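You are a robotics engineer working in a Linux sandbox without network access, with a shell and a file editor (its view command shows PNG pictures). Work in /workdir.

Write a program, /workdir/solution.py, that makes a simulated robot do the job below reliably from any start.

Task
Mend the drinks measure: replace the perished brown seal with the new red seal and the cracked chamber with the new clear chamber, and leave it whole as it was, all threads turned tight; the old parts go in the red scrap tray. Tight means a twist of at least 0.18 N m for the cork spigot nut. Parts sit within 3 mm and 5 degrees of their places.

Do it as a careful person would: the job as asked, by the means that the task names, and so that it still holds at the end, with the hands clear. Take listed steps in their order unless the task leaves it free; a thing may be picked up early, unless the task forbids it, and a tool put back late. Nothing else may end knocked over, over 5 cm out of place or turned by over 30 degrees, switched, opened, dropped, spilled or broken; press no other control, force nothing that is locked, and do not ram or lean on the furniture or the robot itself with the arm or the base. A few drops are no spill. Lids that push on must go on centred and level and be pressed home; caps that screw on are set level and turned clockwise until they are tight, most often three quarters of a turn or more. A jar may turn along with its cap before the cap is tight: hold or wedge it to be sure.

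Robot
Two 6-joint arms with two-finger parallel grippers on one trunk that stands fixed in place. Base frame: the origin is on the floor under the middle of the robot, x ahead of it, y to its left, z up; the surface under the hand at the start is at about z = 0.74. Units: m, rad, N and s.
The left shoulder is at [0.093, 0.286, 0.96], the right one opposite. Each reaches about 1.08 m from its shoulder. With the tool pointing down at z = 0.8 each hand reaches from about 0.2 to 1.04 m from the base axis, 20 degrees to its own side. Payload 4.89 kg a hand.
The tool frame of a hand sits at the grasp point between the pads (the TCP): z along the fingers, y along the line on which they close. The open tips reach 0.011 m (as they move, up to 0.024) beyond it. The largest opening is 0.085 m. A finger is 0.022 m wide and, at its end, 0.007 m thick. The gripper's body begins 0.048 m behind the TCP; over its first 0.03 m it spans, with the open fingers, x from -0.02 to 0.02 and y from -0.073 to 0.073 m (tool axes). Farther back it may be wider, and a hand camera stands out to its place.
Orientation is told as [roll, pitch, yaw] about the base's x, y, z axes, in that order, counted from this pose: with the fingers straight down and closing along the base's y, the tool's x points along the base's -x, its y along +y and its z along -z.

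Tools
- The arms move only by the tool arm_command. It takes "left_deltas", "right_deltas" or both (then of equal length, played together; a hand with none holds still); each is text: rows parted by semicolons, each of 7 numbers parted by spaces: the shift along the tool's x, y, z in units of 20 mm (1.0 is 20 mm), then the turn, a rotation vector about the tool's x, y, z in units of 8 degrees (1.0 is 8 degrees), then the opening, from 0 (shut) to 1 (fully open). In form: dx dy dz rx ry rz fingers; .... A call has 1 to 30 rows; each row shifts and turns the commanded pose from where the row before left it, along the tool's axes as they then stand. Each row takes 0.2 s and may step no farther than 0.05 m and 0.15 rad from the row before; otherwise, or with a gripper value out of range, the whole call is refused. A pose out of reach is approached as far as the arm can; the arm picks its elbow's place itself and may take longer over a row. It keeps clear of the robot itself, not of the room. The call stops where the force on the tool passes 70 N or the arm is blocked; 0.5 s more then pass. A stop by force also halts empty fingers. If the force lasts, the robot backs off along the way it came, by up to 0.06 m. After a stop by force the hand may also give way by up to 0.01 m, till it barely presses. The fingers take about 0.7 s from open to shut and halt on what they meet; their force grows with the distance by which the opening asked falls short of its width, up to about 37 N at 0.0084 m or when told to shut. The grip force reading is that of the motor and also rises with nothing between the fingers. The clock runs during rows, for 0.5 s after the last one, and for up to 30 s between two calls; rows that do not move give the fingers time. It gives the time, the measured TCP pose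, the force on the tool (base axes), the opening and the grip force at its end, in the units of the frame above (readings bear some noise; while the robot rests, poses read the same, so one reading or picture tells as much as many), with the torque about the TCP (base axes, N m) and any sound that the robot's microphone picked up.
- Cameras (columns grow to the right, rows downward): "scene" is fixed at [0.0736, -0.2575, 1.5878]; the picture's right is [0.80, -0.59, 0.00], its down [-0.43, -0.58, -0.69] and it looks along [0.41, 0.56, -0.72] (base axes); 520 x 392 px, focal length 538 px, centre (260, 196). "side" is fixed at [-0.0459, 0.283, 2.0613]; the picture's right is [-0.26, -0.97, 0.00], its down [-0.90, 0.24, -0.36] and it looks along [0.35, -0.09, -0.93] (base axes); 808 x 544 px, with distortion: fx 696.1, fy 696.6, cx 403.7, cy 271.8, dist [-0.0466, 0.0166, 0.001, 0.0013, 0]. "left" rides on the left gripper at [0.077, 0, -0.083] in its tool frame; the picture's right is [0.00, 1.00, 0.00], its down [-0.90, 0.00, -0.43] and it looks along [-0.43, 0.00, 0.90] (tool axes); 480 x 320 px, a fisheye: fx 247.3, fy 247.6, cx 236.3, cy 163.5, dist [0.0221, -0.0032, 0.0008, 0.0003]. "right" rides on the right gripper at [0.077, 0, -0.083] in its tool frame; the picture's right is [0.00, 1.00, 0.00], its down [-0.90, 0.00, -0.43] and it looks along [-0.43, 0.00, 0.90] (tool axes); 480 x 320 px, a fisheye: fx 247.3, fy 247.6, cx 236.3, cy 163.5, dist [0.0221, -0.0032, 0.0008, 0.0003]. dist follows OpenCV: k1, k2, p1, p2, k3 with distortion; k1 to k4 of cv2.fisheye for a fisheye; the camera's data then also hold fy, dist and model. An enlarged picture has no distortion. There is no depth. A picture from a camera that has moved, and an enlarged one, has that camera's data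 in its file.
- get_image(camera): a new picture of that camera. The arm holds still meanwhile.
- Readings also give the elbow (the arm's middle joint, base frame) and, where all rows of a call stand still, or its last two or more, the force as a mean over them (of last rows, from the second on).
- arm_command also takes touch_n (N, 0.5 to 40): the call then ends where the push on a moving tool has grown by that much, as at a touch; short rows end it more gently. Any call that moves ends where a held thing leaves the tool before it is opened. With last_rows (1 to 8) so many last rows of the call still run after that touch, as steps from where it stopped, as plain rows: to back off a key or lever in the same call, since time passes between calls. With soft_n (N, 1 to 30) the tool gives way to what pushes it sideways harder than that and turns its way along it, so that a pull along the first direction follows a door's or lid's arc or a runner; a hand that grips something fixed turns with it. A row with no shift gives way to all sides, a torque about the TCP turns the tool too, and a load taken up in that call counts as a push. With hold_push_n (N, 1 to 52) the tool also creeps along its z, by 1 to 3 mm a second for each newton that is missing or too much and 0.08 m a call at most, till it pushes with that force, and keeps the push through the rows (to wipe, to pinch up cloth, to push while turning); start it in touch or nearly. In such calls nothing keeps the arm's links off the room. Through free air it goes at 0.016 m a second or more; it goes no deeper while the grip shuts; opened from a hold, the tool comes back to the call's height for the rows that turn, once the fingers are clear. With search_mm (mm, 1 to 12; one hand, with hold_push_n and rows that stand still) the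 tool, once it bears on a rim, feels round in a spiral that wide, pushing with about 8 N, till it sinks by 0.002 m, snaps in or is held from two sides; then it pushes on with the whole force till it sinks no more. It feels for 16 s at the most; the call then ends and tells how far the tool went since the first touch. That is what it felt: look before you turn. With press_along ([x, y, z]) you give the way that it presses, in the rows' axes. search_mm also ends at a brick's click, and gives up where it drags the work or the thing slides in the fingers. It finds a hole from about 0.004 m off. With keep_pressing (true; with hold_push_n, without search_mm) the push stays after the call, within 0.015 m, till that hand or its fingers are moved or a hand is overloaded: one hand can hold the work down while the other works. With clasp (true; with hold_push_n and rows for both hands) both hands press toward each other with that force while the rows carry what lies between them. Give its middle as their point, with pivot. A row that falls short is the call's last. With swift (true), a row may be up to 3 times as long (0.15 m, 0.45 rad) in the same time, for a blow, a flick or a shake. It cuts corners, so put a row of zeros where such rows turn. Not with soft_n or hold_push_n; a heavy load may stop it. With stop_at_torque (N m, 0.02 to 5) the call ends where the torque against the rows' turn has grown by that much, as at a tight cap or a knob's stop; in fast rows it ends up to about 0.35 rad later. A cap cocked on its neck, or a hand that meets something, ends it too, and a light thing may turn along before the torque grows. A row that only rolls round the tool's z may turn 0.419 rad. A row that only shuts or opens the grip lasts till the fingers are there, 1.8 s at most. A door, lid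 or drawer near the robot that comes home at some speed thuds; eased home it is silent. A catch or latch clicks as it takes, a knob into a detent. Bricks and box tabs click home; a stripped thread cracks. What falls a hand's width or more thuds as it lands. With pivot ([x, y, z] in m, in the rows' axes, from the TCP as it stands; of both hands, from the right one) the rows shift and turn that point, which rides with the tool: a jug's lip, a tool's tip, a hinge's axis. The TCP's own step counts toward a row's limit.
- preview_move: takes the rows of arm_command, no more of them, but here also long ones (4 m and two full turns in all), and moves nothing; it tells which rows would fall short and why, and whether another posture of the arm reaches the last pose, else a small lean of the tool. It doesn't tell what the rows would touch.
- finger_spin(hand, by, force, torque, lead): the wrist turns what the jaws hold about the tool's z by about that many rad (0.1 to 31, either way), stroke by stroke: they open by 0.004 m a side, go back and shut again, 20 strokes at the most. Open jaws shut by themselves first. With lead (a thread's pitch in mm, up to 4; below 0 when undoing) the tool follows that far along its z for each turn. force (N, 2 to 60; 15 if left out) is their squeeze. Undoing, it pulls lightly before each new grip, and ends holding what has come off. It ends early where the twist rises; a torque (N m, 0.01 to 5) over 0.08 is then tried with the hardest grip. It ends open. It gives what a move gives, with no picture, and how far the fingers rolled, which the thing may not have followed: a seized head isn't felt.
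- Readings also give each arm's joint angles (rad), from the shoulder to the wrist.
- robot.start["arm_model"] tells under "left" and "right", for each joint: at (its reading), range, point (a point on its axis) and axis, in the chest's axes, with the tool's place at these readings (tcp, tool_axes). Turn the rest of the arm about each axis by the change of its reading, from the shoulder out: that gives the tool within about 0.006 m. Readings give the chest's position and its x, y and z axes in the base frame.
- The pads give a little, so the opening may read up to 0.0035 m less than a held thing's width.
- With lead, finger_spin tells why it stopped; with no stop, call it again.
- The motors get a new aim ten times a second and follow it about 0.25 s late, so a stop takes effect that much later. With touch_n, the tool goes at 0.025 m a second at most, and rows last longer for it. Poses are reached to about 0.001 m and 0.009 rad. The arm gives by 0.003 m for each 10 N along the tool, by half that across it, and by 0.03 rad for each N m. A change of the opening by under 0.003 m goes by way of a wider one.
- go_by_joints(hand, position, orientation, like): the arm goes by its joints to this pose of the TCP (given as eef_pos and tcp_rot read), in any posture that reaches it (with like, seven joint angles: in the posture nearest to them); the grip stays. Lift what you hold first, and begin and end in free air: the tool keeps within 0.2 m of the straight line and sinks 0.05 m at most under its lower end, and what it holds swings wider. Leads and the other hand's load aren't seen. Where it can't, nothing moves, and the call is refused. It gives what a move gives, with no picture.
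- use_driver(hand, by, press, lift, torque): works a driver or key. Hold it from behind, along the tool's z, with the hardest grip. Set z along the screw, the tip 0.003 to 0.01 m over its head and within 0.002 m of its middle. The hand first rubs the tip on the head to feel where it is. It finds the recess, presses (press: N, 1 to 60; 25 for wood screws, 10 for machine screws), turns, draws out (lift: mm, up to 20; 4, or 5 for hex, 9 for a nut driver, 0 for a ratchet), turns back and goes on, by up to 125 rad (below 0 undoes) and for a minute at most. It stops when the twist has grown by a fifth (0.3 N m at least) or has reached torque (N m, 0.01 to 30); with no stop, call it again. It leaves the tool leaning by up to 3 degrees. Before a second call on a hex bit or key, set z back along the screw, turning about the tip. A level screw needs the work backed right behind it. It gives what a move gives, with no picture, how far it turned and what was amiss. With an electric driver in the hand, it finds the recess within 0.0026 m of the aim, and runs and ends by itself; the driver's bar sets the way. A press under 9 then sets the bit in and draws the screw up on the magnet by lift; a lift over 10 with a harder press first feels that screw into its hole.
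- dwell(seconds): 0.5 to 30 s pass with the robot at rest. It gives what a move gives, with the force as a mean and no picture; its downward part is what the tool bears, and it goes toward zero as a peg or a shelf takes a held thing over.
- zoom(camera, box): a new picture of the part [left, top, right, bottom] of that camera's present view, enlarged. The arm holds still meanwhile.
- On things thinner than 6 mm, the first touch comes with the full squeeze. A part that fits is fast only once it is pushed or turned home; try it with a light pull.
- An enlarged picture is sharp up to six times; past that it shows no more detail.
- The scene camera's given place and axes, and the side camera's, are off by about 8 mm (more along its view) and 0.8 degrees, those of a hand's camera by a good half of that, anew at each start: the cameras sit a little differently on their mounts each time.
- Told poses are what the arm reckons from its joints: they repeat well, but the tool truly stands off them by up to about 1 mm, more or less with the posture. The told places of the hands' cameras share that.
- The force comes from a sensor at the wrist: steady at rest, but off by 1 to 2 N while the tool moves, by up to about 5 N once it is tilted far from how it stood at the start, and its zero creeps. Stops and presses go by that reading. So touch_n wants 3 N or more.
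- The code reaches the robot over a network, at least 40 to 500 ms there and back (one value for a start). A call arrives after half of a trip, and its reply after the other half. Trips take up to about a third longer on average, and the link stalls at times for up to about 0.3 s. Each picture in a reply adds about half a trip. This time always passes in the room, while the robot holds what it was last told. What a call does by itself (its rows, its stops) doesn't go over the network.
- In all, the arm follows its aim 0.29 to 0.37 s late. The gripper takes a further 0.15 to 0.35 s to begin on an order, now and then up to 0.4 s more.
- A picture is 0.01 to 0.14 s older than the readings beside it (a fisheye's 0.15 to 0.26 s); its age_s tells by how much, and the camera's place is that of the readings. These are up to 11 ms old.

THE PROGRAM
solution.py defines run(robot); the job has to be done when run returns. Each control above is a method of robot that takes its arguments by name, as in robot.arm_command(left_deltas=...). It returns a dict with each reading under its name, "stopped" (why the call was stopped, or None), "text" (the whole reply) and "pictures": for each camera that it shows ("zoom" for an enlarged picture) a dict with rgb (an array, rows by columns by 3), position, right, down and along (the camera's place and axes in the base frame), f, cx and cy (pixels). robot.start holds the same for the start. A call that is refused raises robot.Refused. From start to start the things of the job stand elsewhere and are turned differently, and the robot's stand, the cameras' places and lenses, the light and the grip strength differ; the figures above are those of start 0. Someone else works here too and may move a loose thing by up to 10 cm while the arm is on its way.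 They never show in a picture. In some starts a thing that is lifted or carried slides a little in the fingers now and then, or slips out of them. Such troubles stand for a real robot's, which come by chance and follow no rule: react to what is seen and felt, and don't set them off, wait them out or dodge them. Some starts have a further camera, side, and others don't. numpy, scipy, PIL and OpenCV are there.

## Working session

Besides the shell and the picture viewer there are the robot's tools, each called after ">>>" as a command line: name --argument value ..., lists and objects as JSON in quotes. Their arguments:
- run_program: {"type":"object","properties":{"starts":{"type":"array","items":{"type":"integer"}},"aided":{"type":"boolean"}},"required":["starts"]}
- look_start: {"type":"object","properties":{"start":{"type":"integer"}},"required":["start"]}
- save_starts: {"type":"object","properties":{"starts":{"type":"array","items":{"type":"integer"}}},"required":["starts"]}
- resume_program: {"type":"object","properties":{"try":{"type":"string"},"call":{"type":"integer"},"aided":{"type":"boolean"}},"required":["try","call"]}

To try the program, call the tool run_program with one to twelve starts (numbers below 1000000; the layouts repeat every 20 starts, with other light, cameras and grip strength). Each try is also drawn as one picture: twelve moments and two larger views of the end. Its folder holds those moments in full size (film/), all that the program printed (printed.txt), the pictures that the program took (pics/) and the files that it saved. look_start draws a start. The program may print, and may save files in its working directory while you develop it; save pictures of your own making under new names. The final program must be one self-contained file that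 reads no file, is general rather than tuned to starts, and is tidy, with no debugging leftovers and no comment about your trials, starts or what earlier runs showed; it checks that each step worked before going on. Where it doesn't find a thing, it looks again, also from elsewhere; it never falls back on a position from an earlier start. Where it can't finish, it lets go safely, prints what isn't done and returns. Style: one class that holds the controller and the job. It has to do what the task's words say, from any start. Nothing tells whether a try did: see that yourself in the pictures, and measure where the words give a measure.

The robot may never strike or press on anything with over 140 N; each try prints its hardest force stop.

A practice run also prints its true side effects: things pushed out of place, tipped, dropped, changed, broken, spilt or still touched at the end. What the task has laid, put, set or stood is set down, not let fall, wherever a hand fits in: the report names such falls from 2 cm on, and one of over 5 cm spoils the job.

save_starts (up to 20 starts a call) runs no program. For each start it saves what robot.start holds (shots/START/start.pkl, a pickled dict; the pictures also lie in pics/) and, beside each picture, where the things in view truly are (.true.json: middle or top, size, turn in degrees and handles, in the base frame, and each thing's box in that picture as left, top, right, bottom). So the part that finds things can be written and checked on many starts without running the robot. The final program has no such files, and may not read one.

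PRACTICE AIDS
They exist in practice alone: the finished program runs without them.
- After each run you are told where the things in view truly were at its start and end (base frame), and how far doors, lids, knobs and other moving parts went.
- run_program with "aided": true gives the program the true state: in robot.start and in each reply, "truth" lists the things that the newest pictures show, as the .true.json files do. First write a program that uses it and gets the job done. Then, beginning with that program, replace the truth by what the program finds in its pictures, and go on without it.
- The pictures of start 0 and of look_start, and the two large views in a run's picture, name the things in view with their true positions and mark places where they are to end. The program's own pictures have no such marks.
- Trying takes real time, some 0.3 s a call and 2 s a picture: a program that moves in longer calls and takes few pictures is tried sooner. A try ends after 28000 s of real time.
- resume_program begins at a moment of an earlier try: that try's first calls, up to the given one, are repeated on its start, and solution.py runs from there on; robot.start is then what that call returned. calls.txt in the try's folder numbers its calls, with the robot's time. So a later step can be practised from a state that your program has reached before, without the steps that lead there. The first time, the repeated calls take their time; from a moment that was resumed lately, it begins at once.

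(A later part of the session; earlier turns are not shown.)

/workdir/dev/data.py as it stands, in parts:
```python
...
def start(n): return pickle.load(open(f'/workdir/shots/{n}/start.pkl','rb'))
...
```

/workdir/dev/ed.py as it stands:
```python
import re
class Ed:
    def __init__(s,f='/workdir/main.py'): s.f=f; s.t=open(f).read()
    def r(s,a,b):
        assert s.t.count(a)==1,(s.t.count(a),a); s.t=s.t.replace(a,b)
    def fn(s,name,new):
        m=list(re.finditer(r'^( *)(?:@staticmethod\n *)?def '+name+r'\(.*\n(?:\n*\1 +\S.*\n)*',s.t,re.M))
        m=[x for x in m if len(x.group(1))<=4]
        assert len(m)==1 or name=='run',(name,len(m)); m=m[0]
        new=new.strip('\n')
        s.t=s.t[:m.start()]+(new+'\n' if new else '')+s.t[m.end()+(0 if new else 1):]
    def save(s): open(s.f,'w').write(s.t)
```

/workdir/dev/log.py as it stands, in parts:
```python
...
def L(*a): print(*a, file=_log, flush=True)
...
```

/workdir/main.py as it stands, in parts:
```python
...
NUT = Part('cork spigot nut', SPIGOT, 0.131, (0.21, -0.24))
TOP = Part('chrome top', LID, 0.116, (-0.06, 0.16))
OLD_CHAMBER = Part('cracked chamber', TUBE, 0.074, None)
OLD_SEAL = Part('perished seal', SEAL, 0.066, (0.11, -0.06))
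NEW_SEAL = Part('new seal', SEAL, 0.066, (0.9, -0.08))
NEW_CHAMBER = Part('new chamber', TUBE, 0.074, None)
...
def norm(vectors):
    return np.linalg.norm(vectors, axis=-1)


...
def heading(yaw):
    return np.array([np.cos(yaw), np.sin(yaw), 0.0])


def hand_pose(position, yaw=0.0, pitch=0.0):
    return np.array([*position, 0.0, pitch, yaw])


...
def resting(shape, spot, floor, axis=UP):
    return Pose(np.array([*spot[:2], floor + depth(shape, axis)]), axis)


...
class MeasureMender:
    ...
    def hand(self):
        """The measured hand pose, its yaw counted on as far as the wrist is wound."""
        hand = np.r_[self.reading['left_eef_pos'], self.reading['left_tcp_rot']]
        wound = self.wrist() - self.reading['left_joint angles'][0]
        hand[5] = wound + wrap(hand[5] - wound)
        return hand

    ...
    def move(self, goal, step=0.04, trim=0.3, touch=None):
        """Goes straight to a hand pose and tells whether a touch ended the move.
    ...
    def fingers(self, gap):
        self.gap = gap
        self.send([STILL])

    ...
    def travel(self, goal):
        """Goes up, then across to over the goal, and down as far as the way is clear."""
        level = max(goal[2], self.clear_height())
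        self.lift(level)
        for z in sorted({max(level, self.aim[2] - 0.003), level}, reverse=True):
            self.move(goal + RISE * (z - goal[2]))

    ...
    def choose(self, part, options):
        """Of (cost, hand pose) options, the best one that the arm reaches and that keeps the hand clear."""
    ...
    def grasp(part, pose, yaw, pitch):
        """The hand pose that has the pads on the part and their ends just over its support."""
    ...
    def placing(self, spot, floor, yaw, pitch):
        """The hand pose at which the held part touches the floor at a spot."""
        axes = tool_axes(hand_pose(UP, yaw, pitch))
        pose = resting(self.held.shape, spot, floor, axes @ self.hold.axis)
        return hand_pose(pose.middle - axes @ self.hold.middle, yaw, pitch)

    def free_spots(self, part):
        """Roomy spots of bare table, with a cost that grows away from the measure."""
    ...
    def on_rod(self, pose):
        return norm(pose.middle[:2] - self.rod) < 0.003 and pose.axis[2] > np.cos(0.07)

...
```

>>> run_program --starts '[7,3]'

```text
start 7: the program ran to its end; ended at 651 s after 341 calls; force stops 0; side effects: none; picture: runs/015_start7/film.png
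truly, at the start (base frame, m): new red seal middle [0.519, 0.075, 0.747], turned -148.0 degrees; new clear chamber middle [0.371, 0.293, 0.764], turned -65.0 degrees; chrome chamber top middle [0.502, 0.26, 0.863], turned -90.0 degrees; cork spigot nut middle [0.502, 0.26, 0.891], turned -90.0 degrees; perished brown seal middle [0.502, 0.26, 0.813], turned -90.0 degrees; cracked chamber middle [0.502, 0.26, 0.838], turned -90.0 degrees; red scrap tray top [0.523, 0.45, 0.744], turned -83.0 degrees; black thumb nut middle [0.452, 0.0, 0.747], turned -90.0 degrees; blue trolley deck middle [0.557, -0.08, 0.752], turned -93.0 degrees; black thumb nut middle [0.452, -0.052, 0.747], turned -90.0 degrees; yellow cup peg middle [0.352, -0.013, 0.774], turned -90.0 degrees; red scrap tray middle [0.523, 0.45, 0.752], turned -83.0 degrees; yellow cup peg middle [0.352, -0.045, 0.774], turned -90.0 degrees; measure leaflet middle [0.791, 0.229, 0.873], turned -102.0 degrees; black thumb nut middle [0.452, -0.104, 0.747], turned -90.0 degrees; yellow cup peg middle [0.352, -0.077, 0.774], turned -90.0 degrees
truly, at the end (base frame, m): new red seal middle [0.502, 0.26, 0.813], turned -148.0 degrees; new clear chamber middle [0.502, 0.26, 0.838], turned -65.0 degrees; chrome chamber top middle [0.502, 0.26, 0.863], turned -90.0 degrees; cork spigot nut middle [0.502, 0.26, 0.891], turned 80.0 degrees; perished brown seal middle [0.493, 0.446, 0.751], turned -82.0 degrees; cracked chamber middle [0.553, 0.454, 0.768], turned -81.0 degrees; red scrap tray top [0.523, 0.45, 0.744], turned -83.0 degrees; red scrap tray middle [0.523, 0.45, 0.752], turned -83.0 degrees; trolley leaflet middle [0.766, -0.295, 0.873], turned -90.0 degrees; black axle plate middle [0.472, -0.295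, 0.768], turned -90.0 degrees; black thumb nut middle [0.452, -0.156, 0.747], turned -90.0 degrees; blue trolley deck middle [0.557, -0.08, 0.752], turned -93.0 degrees; black thumb nut middle [0.452, -0.104, 0.747], turned -90.0 degrees; cork cup pad middle [0.352, -0.17, 0.748], turned -90.0 degrees; black thumb nut middle [0.452, -0.052, 0.747], turned -90.0 degrees; yellow cup peg middle [0.352, -0.077, 0.774], turned -90.0 degrees
The measure is mended.
sim 650.4 real 901 cpu 22

start 3: the program ran to its end; ended at 995 s after 536 calls; force stops 0; side effects: none; picture: runs/015_start3/film.png
truly, at the start (base frame, m): new red seal middle [0.391, 0.157, 0.747], turned 158.0 degrees; new clear chamber middle [0.585, 0.063, 0.764], turned -41.0 degrees; chrome chamber top middle [0.502, 0.21, 0.863], turned -90.0 degrees; cork spigot nut middle [0.502, 0.21, 0.891], turned -90.0 degrees; perished brown seal middle [0.502, 0.21, 0.813], turned -90.0 degrees; cracked chamber middle [0.502, 0.21, 0.838], turned -90.0 degrees; red scrap tray top [0.491, 0.367, 0.744], turned -62.0 degrees; yellow cup peg middle [0.352, -0.063, 0.774], turned -90.0 degrees; yellow cup peg middle [0.352, -0.095, 0.774], turned -90.0 degrees; black thumb nut middle [0.452, -0.05, 0.747], turned -90.0 degrees; yellow cup peg middle [0.352, -0.127, 0.774], turned -90.0 degrees; black thumb nut middle [0.452, -0.102, 0.747], turned -90.0 degrees; red scrap tray middle [0.491, 0.367, 0.752], turned -62.0 degrees; black thumb nut middle [0.452, -0.154, 0.747], turned -90.0 degrees; blue trolley deck middle [0.557, -0.13, 0.752], turned -93.0 degrees; small wooden peg block middle [0.352, -0.095, 0.747], turned -90.0 degrees
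truly, at the end (base frame, m): new red seal middle [0.502, 0.21, 0.813], turned 160.0 degrees; new clear chamber middle [0.502, 0.211, 0.838], turned -41.0 degrees; chrome chamber top middle [0.502, 0.21, 0.863], turned -89.0 degrees; cork spigot nut middle [0.502, 0.21, 0.891], turned -59.0 degrees; perished brown seal middle [0.466, 0.353, 0.751], turned -62.0 degrees; cracked chamber middle [0.517, 0.379, 0.768], turned -62.0 degrees; red scrap tray top [0.491, 0.367, 0.744], turned -62.0 degrees; red scrap tray middle [0.491, 0.367, 0.752], turned -62.0 degrees; black axle plate middle [0.472, -0.345, 0.768], turned -90.0 degrees; measure leaflet middle [0.755, 0.233, 0.873], turned -86.0 degrees; black thumb nut middle [0.452, -0.206, 0.747], turned -90.0 degrees; cork cup pad middle [0.352, -0.22, 0.748], turned -90.0 degrees; trolley leaflet middle [0.766, -0.345, 0.873], turned -90.0 degrees; black thumb nut middle [0.452, -0.154, 0.747], turned -90.0 degrees; yellow cup peg middle [0.352, -0.127, 0.774], turned -90.0 degrees; blue trolley deck middle [0.557, -0.13, 0.752], turned -93.0 degrees
cork spigot nut: the arm fell short
cork spigot nut: the arm fell short
The measure is mended.
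sim 994.5 real 1487 cpu 23
```

```bash
cd /workdir; for r in 7 3; do echo == $r; awk '/OFFSET new seal/{p=1} p' runs/015_start$r/log.txt | grep -v -E "^t=[0-9]+ +move  |choose" | cut -c1-250 | head -120; done
```

```text
== 7
OFFSET new seal [-0.003  -0.0005  0.    ]
t=400   move TOUCH [0.498  0.2594 0.8345] err [ 0.2  0.5 68.1  4.   5. ] [-0.1 -0.3  0.7]
t=411 SEARCH stopped in row 2 (left hand): it sank and bears again, or is held from two sides; the commanded pose is now the measured one [0.5022 0.26   0.8309] [-0.3 -0.3  0.3] ["left joints allow a turn about the tool's z of: [2.967, -2.967]", 'the
t=413   move TOUCH [0.5022 0.26   0.8265] err [-0.1  0.   4.4  0.   4. ] [-0.2 -0.3  0.1]
t=422 inspect new seal [0.5017 0.2599 0.8128] -> (array([0.5017, 0.2601, 0.8136]), array([0., 0., 1.])) 0.68
t=425 confirm new chamber [0.3707 0.2929 0.7638] -> [-0.4  0.3  0. ] 0.7
t=438 confirm new chamber [0.3703 0.2932 0.7638] -> [ 0.2 -0.3  0. ] 0.67
t=443 picked new chamber [-0.0003 -0.      0.0176] 0.67
t=445 hold new chamber [-0.0006 -0.0001  0.0176] -0.2 0.65 0.044
OFFSET new chamber [-0.0023  0.002   0.    ]
t=454   move TOUCH [0.4989 0.2619 0.8585] err [0.5 0.1 3.1 5.  2. ] [-0.1 -0.1 -0.3]
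t=460 SEARCH stopped in row 2 (left hand): it sank and bears again, or is held from two sides; the commanded pose is now the measured one [0.5013 0.2594 0.8556] [ 0.3 -0.4  1. ] ["left joints allow a turn about the tool's z of: [2.967, -2.967]", 'the
t=461   move TOUCH [0.5013 0.2594 0.8505] err [0.  0.  5.1 3.  2. ] [-0.3 -0.7  0.6]
t=470 inspect new chamber [0.5017 0.2599 0.8378] -> (array([0.5018, 0.2595, 0.8383]), array([0., 0., 1.])) 0.6
t=474 confirm chrome top [0.4385 0.1476 0.7473] -> [0.1 0.  0. ] 0.75
t=485 confirm chrome top [0.4386 0.1476 0.7473] -> [0.5 0.  0. ] 0.81
t=490 picked chrome top [0.0004 0.     0.0207] 0.81
t=492 hold chrome top [-0.0003 -0.0001  0.0211] 0.2 0.77 0.0461
OFFSET chrome top [0.0018 0.0024 0.    ]
t=499   move TOUCH [0.5031 0.2623 0.8875] err [-0.1 -0.1 18.3 -1.  -1. ] [-0.1 -0.5  0.5]
t=505 SEARCH stopped in row 2 (left hand): it sank and bears again, or is held from two sides; the commanded pose is now the measured one [0.5018 0.2603 0.884 ] [ 0.1 -0.3  1.1] ["left joints allow a turn about the tool's z of: [2.967, -2.967]", 'the
t=506   move TOUCH [0.5018 0.2603 0.8795] err [ 0.   0.   4.5 -1.  -1. ] [-0.1 -0.3  0.1]
t=515 inspect chrome top [0.5017 0.2599 0.8633] -> (array([0.5015, 0.2601, 0.8637]), array([0., 0., 1.])) 0.77
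t=518 confirm cork spigot nut [0.4015 0.2155 0.7604] -> [0.3 0.  0. ] 0.77
t=531 confirm cork spigot nut [0.4018 0.2155 0.7604] -> [-0.1  0.   0. ] 0.67
t=535 picked cork spigot nut [-0.0005 -0.      0.0058] 0.67
t=540 hold cork spigot nut [-0.0014 -0.0002  0.0067] 0.1 0.67 0.0272
OFFSET cork spigot nut [0.0015 0.0026 0.    ]
t=549   move TOUCH [0.5043 0.2616 0.8991] err [ 0.5 -0.2  5.  -2.  -5. ] [-0.1  0.1  0.6]
t=553 twist 5.47 False [0.502  0.2599 0.9024] [-9.5 -8.1  2.4] 0.04
t=554   move TOUCH [0.502  0.2599 0.9094] err [ 0.  0. -7.  0.  2.] [ 0.1 -0.3  0.2]
t=562 torque -0.01 2.794 [-0.1 -0.1  0.2] [0.5021 0.2602 0.8988]
t=568 twist 5.6 False [0.5019 0.26   0.8975] [ 0.3 -0.3  0.1] 0.03
t=574 torque 0.0 2.805 [ 0.3 -0.1  0.1] [0.502  0.2601 0.898 ]
t=580 twist 5.6 False [0.5019 0.2601 0.8973] [ 0.4 -0.5 -0.2] 0.02
t=586 torque -0.01 2.803 [ 0.2 -0.5 -0.2] [0.502  0.2602 0.8981]
t=592 twist 5.6 False [0.5017 0.26   0.8972] [ 0.4 -0.5 -0.3] -0.02
t=598 torque 0.01 2.808 [ 0.4 -0.7 -0.5] [0.5018 0.26   0.898 ]
t=604 twist 5.6 False [0.5015 0.2598 0.8969] [ 0.  -0.3 -0.2] 0.03
t=610 torque 0.0 2.806 [ 0.5  0.  -0.6] [0.5013 0.2599 0.898 ]
t=616 twist 5.6 True [0.5015 0.2598 0.8971] [ 1.1 -0.4 -0.4] -0.17
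t=621 torque 0.0 0.007 [ 0.5 -0.6 -0.4] [0.5016 0.2597 0.8982]
t=624 torque 0.25 -0.117 [ 0.2  0.4 -0.5] [0.5016 0.2599 0.8982]
t=625 torque 0.32 -0.244 [ 0.2 -0.1 -0.4] [0.5016 0.2599 0.8982]
t=626 torque 0.42 -0.372 [-0.4 -0.1  0.1] [0.5017 0.2599 0.8982]
t=634 inspect cork spigot nut [0.5017 0.2599 0.8913] -> (array([0.5017, 0.2598, 0.8912]), array([0., 0., 1.])) 0.7
t=639 tray Tray(middle=array([0.5225, 0.45  ]), yaw=np.float64(0.10471975511965978))
t=644 confirm cracked chamber [0.5522 0.4542 0.7679] -> [0.2 0.  0. ] 0.69
t=646 confirm perished seal [0.4928 0.4457 0.7509] -> [-0.4  0.   0. ] 0.74
== 3
OFFSET new seal [0.0019 0.0023 0.    ]
t=367   move TOUCH [0.5042 0.2119 0.834 ] err [ 0.7  0.2 69.3  2.  -2. ] [ 0.2 -0.1  0.2]
t=379 SEARCH stopped in row 2 (left hand): it sank and bears again, or is held from two sides; the commanded pose is now the measured one [0.5024 0.2094 0.8311] [ 0.5 -0.5  1.3] ["left joints allow a turn about the tool's z of: [3.142, -2.793]", 'the
t=380   move TOUCH [0.5024 0.2094 0.826 ] err [0.  0.  5.1 7.  0. ] [ 0.3 -0.6  0.6]
t=388 inspect new seal [0.5022 0.2097 0.813 ] -> (array([0.5023, 0.2094, 0.8128]), array([0., 0., 1.])) 0.63
t=392 confirm new chamber [0.585  0.0624 0.764 ] -> [-0.1 -0.1  0. ] 0.65
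t=403 confirm new chamber [0.5849 0.0623 0.764 ] -> [0.7 0.4 0. ] 0.62
t=408 picked new chamber [ 0.0005 -0.      0.0177] 0.62
t=410 hold new chamber [0.0005 0.0001 0.0167] 0.2 0.58 0.044
OFFSET new chamber [-0.0022  0.0021  0.    ]
t=418   move TOUCH [0.5005 0.2117 0.8578] err [-0.2 -0.1  3.7  0.  -1. ] [0.1 0.1 0.3]
t=422 SEARCH stopped in row 2 (left hand): it sank and bears again, or is held from two sides; the commanded pose is now the measured one [0.5024 0.2106 0.8556] [0.6 0.  1.3] ["left joints allow a turn about the tool's z of: [3.142, -2.793]", 'the le
t=424   move TOUCH [0.5024 0.2106 0.8498] err [ 0.   0.   5.8  2.  -1. ] [0.5 0.1 1.1]
t=432 inspect new chamber [0.5022 0.2097 0.838 ] -> (array([0.5021, 0.2106, 0.8384]), array([0., 0., 1.])) 0.54
t=435 confirm chrome top [0.4522 0.0894 0.7475] -> [-0.5  0.1  0. ] 0.75
t=446 confirm chrome top [0.4517 0.0895 0.7475] -> [0.6 0.1 0. ] 0.77
t=451 picked chrome top [-0.0002 -0.      0.0217] 0.77
t=453 hold chrome top [-0.0005  0.0001  0.021 ] 0.0 0.71 0.0459
OFFSET chrome top [0.002  0.0023 0.    ]
t=459   move TOUCH [0.5037 0.2118 0.8875] err [ 0.1  0.2 19.5  0.   0. ] [ 0.3 -0.3  0.6]
t=465 SEARCH stopped in row 2 (left hand): it sank and bears again, or is held from two sides; the commanded pose is now the measured one [0.5018 0.2103 0.8851] [-1.   0.2  3.4] ["left joints allow a turn about the tool's z of: [3.142, -2.793]", 'the
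t=466   move TOUCH [0.5018 0.2103 0.8795] err [ 0.   0.   5.6 -4.   5. ] [0.3 0.  0.9]
t=474 inspect chrome top [0.5022 0.2097 0.8635] -> (array([0.5021, 0.2101, 0.8641]), array([0., 0., 1.])) 0.72
t=477 confirm cork spigot nut [0.3964 0.2449 0.7605] -> [ 0.2 -0.1  0. ] 0.77
t=488 confirm cork spigot nut [0.3966 0.2448 0.7605] -> [0.2 0.4 0. ] 0.65
t=493 picked cork spigot nut [0.0001 0.     0.0066] 0.65
t=498 hold cork spigot nut [-0.0006  0.      0.0068] 0.2 0.68 0.0273
OFFSET cork spigot nut [ 0.0002 -0.003   0.    ]
t=506   move TOUCH [0.5031 0.2064 0.8993] err [ 0.1  0.1  5.6  0.  -2. ] [ 0.2 -0.2  0.8]
t=509 twist 5.66 False [0.5018 0.2095 0.9042] [-2.5  7.5  3.2] 0.03
t=510   move TOUCH [0.5018 0.2095 0.9112] err [ 0.   0.1 -7.  -1.  -2. ] [0.3 4.3 1. ]
t=519 torque 0.0 2.805 [0.4 0.1 0. ] [0.5037 0.2075 0.8996]
t=524 twist 5.6 False [0.5045 0.2101 0.8983] [3.8 8.8 2. ] 0.01
t=531 torque 0.0 2.798 [0.5 0.2 0.1] [0.5027 0.2089 0.8986]
t=536 twist 5.6 False [0.5034 0.2099 0.8978] [0.9 4.6 2.2] 0.0
t=543 torque -0.01 2.8 [ 0.4  0.  -0.3] [0.5024 0.209  0.8987]
t=548 twist 5.6 False [0.5027 0.2097 0.8976] [0.9 5.2 3.2] 0.02
t=556 torque -0.02 2.803 [ 0.3 -0.2  0.3] [0.5019 0.2091 0.8989]
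t=561 twist 5.6 False [0.5024 0.2096 0.8978] [0.6 0.4 2.6] 0.01
t=567 torque -0.01 2.794 [ 0.2 -0.1  0.2] [0.5025 0.2097 0.8983]
t=572 twist 5.6 False [0.5025 0.2099 0.8971] [ 0.9 -0.2  0.3] 0.02
t=579 torque -0.02 2.796 [0.2 0.2 0.2] [0.502  0.2097 0.8982]
t=582 twist 5.6 True [0.5021 0.2097 0.8978] [-0.1  0.  -0.9] -0.24
t=590 confirm cork spigot nut [0.503  0.21   0.8916] -> [-0.7 -0.2  0. ] 0.67
t=601 confirm cork spigot nut [0.5023 0.2098 0.8916] -> [0. 0. 0.] 0.68
t=606 twist -2.64 False [0.5022 0.2096 0.898 ] [0.4 0.4 0.5] -0.04
t=607   move TOUCH [0.5021 0.2097 0.905 ] err [ 0.1 -0.1 -7.  -3.7 -1.1] [0.2 0.5 0.2]
t=615 torque -0.03 -2.8 [ 0.3  0.1 -0.2] [0.5021 0.2095 0.8982]
t=620 twist -5.6 False [0.5022 0.2097 0.8993] [ 0.8 -0.4 -0.4] -0.05
t=621   move TOUCH [0.5022 0.2097 0.9061] err [-0.   0.  -6.8 -2.5  5. ] [ 0.2 -0.1 -0.7]
t=629 torque -0.02 -2.789 [0.  0.1 0. ] [0.5024 0.2093 0.8994]
t=634 twist -5.59 False [0.5023 0.2096 0.9006] [-0.5 -0.2  0.2] -0.05
t=636   move TOUCH [0.5023 0.2097 0.9074] err [ 0.  -0.1 -6.8 -2.5  0. ] [-0.5  0.1  0. ]
t=644 torque -0.03 -2.794 [0.4 0.2 0. ] [0.5024 0.2093 0.9009]
t=649 twist -5.59 False [0.5022 0.2096 0.9021] [-0.1  0.   0.2] -0.06
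t=650   move TOUCH [0.5023 0.2096 0.9086] err [-0.1 -0.  -6.5 -4.5  1.5] [-0.4  0.4 -1. ]
t=658 torque -0.02 -2.793 [0.3 0.  0.2] [0.5024 0.2099 0.9013]
t=663 twist -5.59 False [0.5024 0.2096 0.9024] [0.2 0.1 0.2] -0.06
t=664   move TOUCH [0.5024 0.2097 0.9094] err [-0.  -0.1 -7.  -3.5  3.5] [-0.2  0.6 -0.6]
t=672 torque -0.04 -2.8 [0.3 0.  0.1] [0.5023 0.2097 0.9026]
t=678 twist -5.6 False [0.502  0.2097 0.9039] [ 0.3 -0.3 -0.1] -0.05
t=679   move TOUCH [0.5024 0.2097 0.9105] err [-0.5  0.  -6.6 -4.5  2. ] [-0.1  0.1 -1.4]
t=687 torque -0.04 -2.801 [-0.1  0.1  0.3] [0.5023 0.2097 0.9028]
t=692 twist -5.6 False [0.5022 0.2096 0.9047] [-0.4 -0.2 -0.3] -0.03
t=696 picked cork spigot nut [-0.0003  0.      0.0058] 0.68
t=697 hold cork spigot nut [-0.0006  0.0002  0.0061] 0.5 0.68 0.0281
t=705   move TOUCH [0.5029 0.2095 0.8986] err [-0.6  0.3  5.   0.  -1.9] [0.3 0.  0.3]
t=708 twist 5.61 False [0.5024 0.2095 0.9026] [ 0.1  0.3 -0.3] 0.01
t=710   move TOUCH [0.5024 0.2095 0.9096] err [ 0.1  0.  -7.  -2.  -2. ] [-0.4  0.7 -0.9]
t=718 torque -0.02 2.805 [0.2 0.2 0.4] [0.5023 0.2099 0.8986]
t=723 twist 5.6 False [0.5024 0.2097 0.8976] [0.2 0.1 0.2] 0.0
t=729 torque -0.01 2.803 [ 0.4 -0.5  0. ] [0.5021 0.2108 0.8987]
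t=734 twist 5.6 False [0.5026 0.2098 0.8978] [ 0.3 -0.8  3.4] 0.0
t=742 torque -0.02 2.796 [0.3 0.4 0.1] [0.5022 0.2103 0.8983]
t=747 twist 5.6 False [0.5021 0.2097 0.8972] [-1.4 -2.2  0.5] 0.0
t=754 torque -0.02 2.801 [0.5 0.2 0.2] [0.5022 0.2097 0.8986]
t=759 twist 5.6 False [0.5022 0.2099 0.8977] [-0.1  0.1  2.9] 0.02
t=765 torque -0.02 2.798 [0.5 0.1 0. ] [0.5024 0.2098 0.8986]
t=770 twist 5.6 True [0.5022 0.2096 0.8976] [ 0.8 -0.6  1.2] -0.3
t=780 confirm cork spigot nut [0.5022 0.209  0.8917] -> [0.2 0.7 0. ] 0.67
t=791 confirm cork spigot nut [0.5024 0.2097 0.8917] -> [-0.1  0.2  0. ] 0.65
t=795 twist -2.63 False [0.5023 0.2096 0.8976] [0.9 0.2 0.1] -0.04
t=797   move TOUCH [0.5024 0.2098 0.9049] err [-0.1 -0.2 -7.3 -0.6  0.6] [0.1 0.3 0.2]
t=805 torque -0.02 -2.793 [ 0.4  0.1 -0.4] [0.5028 0.21   0.8979]
t=810 twist -5.59 False [0.5027 0.2095 0.8989] [ 1.9 -2.5 -0.5] -0.05
t=811   move TOUCH [0.5027 0.21   0.906 ] err [-0.  -0.5 -7.1 -1.   0. ] [0.5 0.  0.3]
t=820 torque -0.03 -2.798 [ 0.7 -0.3  0.1] [0.502  0.2099 0.899 ]
t=825 twist -5.6 False [0.502  0.2098 0.9004] [ 1.3 -0.6  0.3] -0.05
t=827   move TOUCH [0.5021 0.2099 0.907 ] err [-0.1 -0.1 -6.6 -1.   2. ] [ 0.5  0.  -0.7]
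t=834 torque -0.02 -2.803 [ 0.3 -0.2 -0.1] [0.5021 0.2104 0.9002]
t=840 twist -5.61 False [0.5023 0.2099 0.9017] [0.2 0.4 0.4] -0.04
t=841   move TOUCH [0.5022 0.2097 0.9081] err [ 0.1  0.2 -6.4  2.5  3.5] [-0.1  0.  -1.4]
t=849 torque -0.01 -2.801 [ 0.9 -0.2  0.1] [0.5024 0.2096 0.9007]
t=854 twist -5.59 False [0.5023 0.2098 0.9019] [0.4 0.1 0. ] -0.04
t=856   move TOUCH [0.5023 0.2097 0.9089] err [ 0.   0.1 -7.   1.   0.5] [ 0.4 -0.4 -1.4]
t=863 torque -0.01 -2.793 [ 0.9 -0.3 -0.2] [0.5023 0.2096 0.9015]
t=869 twist -5.59 False [0.5024 0.2095 0.9028] [0.6 0.4 0.1] -0.05
t=870   move TOUCH [0.5023 0.2097 0.91  ] err [ 0.1 -0.2 -7.2 -2.   1. ] [-0.1  0.1 -0.5]
t=878 torque -0.01 -2.8 [0.7 0.4 0. ] [0.5023 0.2094 0.903 ]
t=883 twist -5.6 False [0.5023 0.2096 0.904 ] [ 0.9  0.4 -0.3] -0.01
t=887 picked cork spigot nut [-0.0001 -0.      0.0054] 0.65
t=888 hold cork spigot nut [-0.0004  0.0002  0.0057] -0.2 0.69 0.0273
t=896   move TOUCH [0.5027 0.2096 0.8984] err [-0.5  0.1  5.1 -2.   0.9] [0.2 0.2 0.7]
t=899 twist 5.59 False [0.5025 0.2097 0.9023] [-2.2 -2.3  0. ] 0.01
t=901   move TOUCH [0.5025 0.2097 0.9093] err [ 0.  -0.1 -7.  -4.   2. ] [-0.3 -0.7 -0.1]
t=909 torque 0.0 2.805 [0.6 0.3 0. ] [0.5024 0.21   0.8991]
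t=914 twist 5.6 False [0.5025 0.2098 0.898 ] [ 0.9 -0.1  3.2] 0.01
t=920 torque -0.02 2.8 [ 0.4 -0.1  0. ] [0.5026 0.21   0.8989]
t=926 twist 5.6 False [0.5025 0.2098 0.898 ] [ 0.6 -0.4  3.6] 0.01
t=932 torque -0.02 2.794 [ 0.6  0.2 -0.1] [0.5025 0.2098 0.8991]
t=937 twist 5.6 False [0.5025 0.2097 0.8976] [1.2 0.  3.3] 0.02
t=944 torque -0.01 2.8 [ 0.7 -0.1  0.1] [0.5019 0.2098 0.898 ]
t=949 twist 5.6 False [0.5024 0.2097 0.8972] [ 0.5 -0.2  0.6] 0.02
t=956 torque -0.02 2.801 [0.3 0.  0.6] [0.5022 0.2096 0.8983]
t=961 twist 5.6 True [0.5023 0.2096 0.8974] [ 0.3 -0.4  1.1] -0.08
t=966 torque -0.02 0.0 [0.5 0.  0.2] [0.502  0.2097 0.8993]
t=968 torque 0.12 -0.124 [0.3 0.2 0.5] [0.5021 0.2099 0.8994]
t=970 torque 0.13 -0.253 [ 0.5 -0.6  0.3] [0.5021 0.2099 0.8994]
t=970 torque 0.22 -0.379 [ 0.6 -0.6  0.2] [0.5021 0.2099 0.8994]
t=972 torque 0.3 -0.506 [ 0.2 -0.2  0.3] [0.5021 0.21   0.8994]
```

View /workdir/runs/015_start3/film.png

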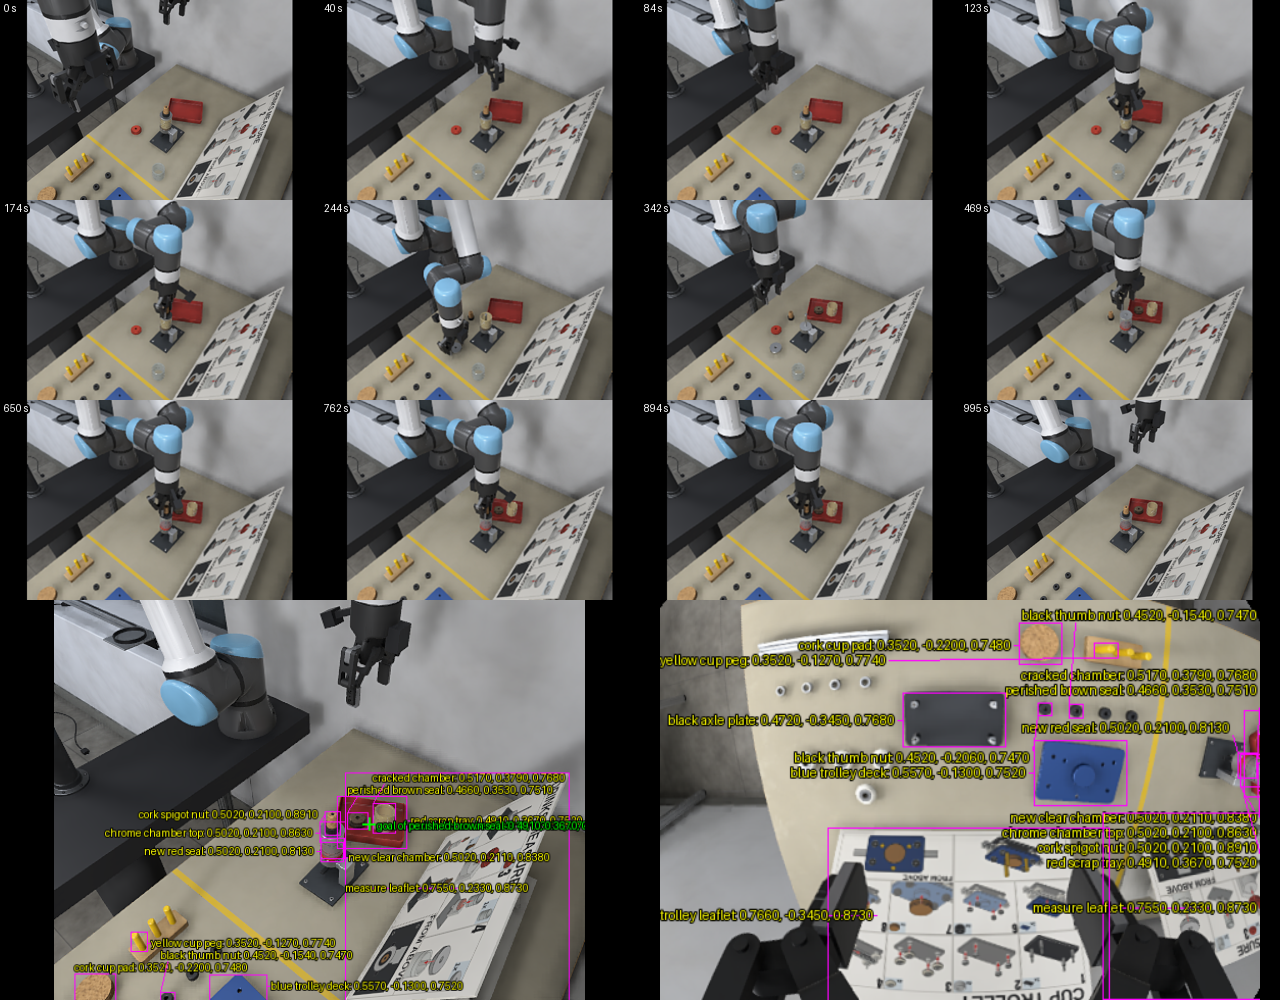

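```bash
cd /workdir; ls shots | tr '\n' ' '; cat dev/data.py | head -40; cat > /tmp/e2.py <<'EOF'
import sys; sys.path.insert(0,'/workdir/dev')
from ed import Ed
e=Ed()
e.r('''        self.move(hand_pose([*self.rod, level], self.aim[5]), trim=0.5)
''','''        self.aim = self.hand()
        self.move(hand_pose([*self.rod, level], self.aim[5]), trim=0)
''')
e.save()
EOF
python3 /tmp/e2.py
```

```text
0 1 10 11 12 13 14 15 16 17 18 19 2 3 4 5 6 7 8 9 import pickle, numpy as np, cv2, json, glob
from scipy.spatial.transform import Rotation as Rot
def hist(n): return pickle.load(open(f'/workdir/runs/010_start{n}/hist.pkl','rb'))
def start(n): return pickle.load(open(f'/workdir/shots/{n}/start.pkl','rb'))
def tile(ims,cols,out='/workdir/dev/t.jpg',size=None,labels=None):
    if size is None: size=(max(i.shape[1] for i in ims),max(i.shape[0] for i in ims))
    w,h=size; rows=(len(ims)+cols-1)//cols; M=np.zeros((rows*h,cols*w,3),np.uint8)
    for k,im in enumerate(ims):
        if im.ndim==2: im=np.dstack([im]*3)
        im=np.clip(im,0,255).astype(np.uint8)
        s=min(w/im.shape[1],h/im.shape[0]); im=cv2.resize(im,(int(im.shape[1]*s),int(im.shape[0]*s)),interpolation=cv2.INTER_AREA if s<1 else cv2.INTER_LINEAR).copy()
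        if labels: cv2.putText(im,str(labels[k]),(3,14),0,0.45,(255,255,0),1,cv2.LINE_AA)
        M[k//cols*h:k//cols*h+im.shape[0],k%cols*w:k%cols*w+im.shape[1]]=im
    cv2.imwrite(out,M[...,::-1],[cv2.IMWRITE_JPEG_QUALITY,90])
```

```bash
cd /workdir; python3 - <<'EOF'
import sys; sys.path.insert(0,'dev')
from data import start
print({n:[round(v,3) for v in start(n)['left_eef_pos']] for n in range(20)})
open('dev/startkey.py','w').write('\n_KEYS = '+repr({n:[float(v) for v in start(n)['left_eef_pos']] for n in range(20)})+'\ndef start_no(robot): return min(_KEYS, key=lambda n: norm(np.array(_KEYS[n]) - robot.start["left_eef_pos"]))\n')
EOF
cat > dev/exp_drop.py <<'EOF'

class Proxy:
    def __init__(s, r): s.r = r; s.truth = []; s.start = r.start; s.Refused = r.Refused
    def __getattr__(s, name):
        f = getattr(s.r, name)
        def g(**k):
            r = f(**k)
            if r.get('truth'): s.truth = r['truth']
            return r
        return g
WORD = {NUT: 'spigot', TOP: 'chrome', OLD_CHAMBER: 'cracked', OLD_SEAL: 'perished', NEW_SEAL: 'new red', NEW_CHAMBER: 'new clear'}
class Dev(MeasureMender):
    def __init__(self, robot):
        super().__init__(Proxy(robot))
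        n = start_no(robot)
        self.todo = dict(SCEN.get(n, {})); self.rng = np.random.default_rng(n + SEED)
        L('SCENARIO', n, {k.name: v for k, v in self.todo.items()})
    def tell(self, part, tag):
        for t in self.robot.truth:
            if WORD[part] in t['name']: L('   TRUTH', tag, t['name'], t['centre'], 'tilt', t['tilt'], 'yaw', t['yaw'])
    def find(self, part):
        try:
            r = super().find(part)
            if abs(r.axis[2] - 1) > 0.01 or self.loud: self.tell(part, 'find'); L('   FOUND', r)
            return r
        except LookupError:
            self.robot.get_image(camera='scene'); self.tell(part, 'lost'); raise
    loud = False
    def plan_grasp(self, part, pose):
        if self.todo.get(part) == 'flip' and not self.on_rod(pose):
            return self.choose(part, [(abs(y), self.grasp(part, pose, y, -0.75)) for y in np.linspace(-2.2, 2.2, 23)])
        return super().plan_grasp(part, pose)
    def pick(self, part):
        was_on_rod = self.on_rod(self.places[part])
        super().pick(part)
        mode = self.todo.get(part)
        if not mode or (mode == 'flip' and was_on_rod): return
        del self.todo[part]
        if mode in ('flip', 'topple'):
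            pitch = 1.2 if mode == 'flip' else 1.05
            opts = {}
            for (c, spot), yaw in itertools.product(self.free_spots(part), np.linspace(-2, 2, 11)):
                opts[tuple(self.placing(spot, self.table + 0.008, yaw, pitch))] = c + self.rng.uniform(0, 2)
            goal = self.choose(part, [(c, np.array(h)) for h, c in opts.items()])
            self.travel(goal); self.move(goal)
        else:
            off = {'drop': 0.08, 'plate': 0.04, 'rod': 0.012}.get(mode, 0) * heading(self.rng.uniform(1.5, 4.8))[:2]
            spot = self.tray.middle + self.rng.uniform(-0.05, 0.05, 2) if mode == 'tray' else self.rod + off
            self.travel(hand_pose([*spot, 0], 0.0, self.rng.uniform(-0.35, 0.35)))
        self.places[part] = resting(part.shape, self.aim, self.table); self.held = None
        self.fingers(0.07); self.robot.dwell(seconds=3); self.robot.get_image(camera='left')
        self.tell(part, 'after ' + mode); self.loud = True
        raise RuntimeError('DEV ' + mode)
EOF
cat > /tmp/scen.py <<'EOF'
SEED = 0
SCEN = {1: {NEW_CHAMBER: 'topple', OLD_SEAL: 'plate'}, 2: {NUT: 'topple', OLD_CHAMBER: 'topple'}, 4: {NEW_SEAL: 'flip'}, 5: {TOP: 'flip', OLD_CHAMBER: 'drop'},
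        6: {NUT: 'drop', NEW_SEAL: 'rod', NEW_CHAMBER: 'drop'}, 8: {TOP: 'plate', OLD_SEAL: 'tray', NEW_SEAL: 'tray', NEW_CHAMBER: 'plate'}}
EOF
cat main.py dev/log.py dev/startkey.py dev/exp_drop.py /tmp/scen.py > solution.py
```

```text
{0: [0.422, 0.37, 1.164], 1: [0.496, 0.469, 1.14], 2: [0.459, 0.523, 1.173], 3: [0.376, 0.416, 1.127], 4: [0.405, 0.388, 1.106], 5: [0.584, 0.492, 1.125], 6: [0.346, 0.441, 1.161], 7: [0.423, 0.487, 1.115], 8: [0.425, 0.445, 1.098], 9: [0.516, 0.394, 1.103], 10: [0.426, 0.364, 1.171], 11: [0.393, 0.494, 1.181], 12: [0.53, 0.44, 1.19], 13: [0.501, 0.406, 1.173], 14: [0.461, 0.447, 1.093], 15: [0.5, 0.446, 1.109], 16: [0.42, 0.37, 1.13], 17: [0.345, 0.519, 1.173], 18: [0.384, 0.408, 1.146], 19: [0.515, 0.361, 1.174]}
```

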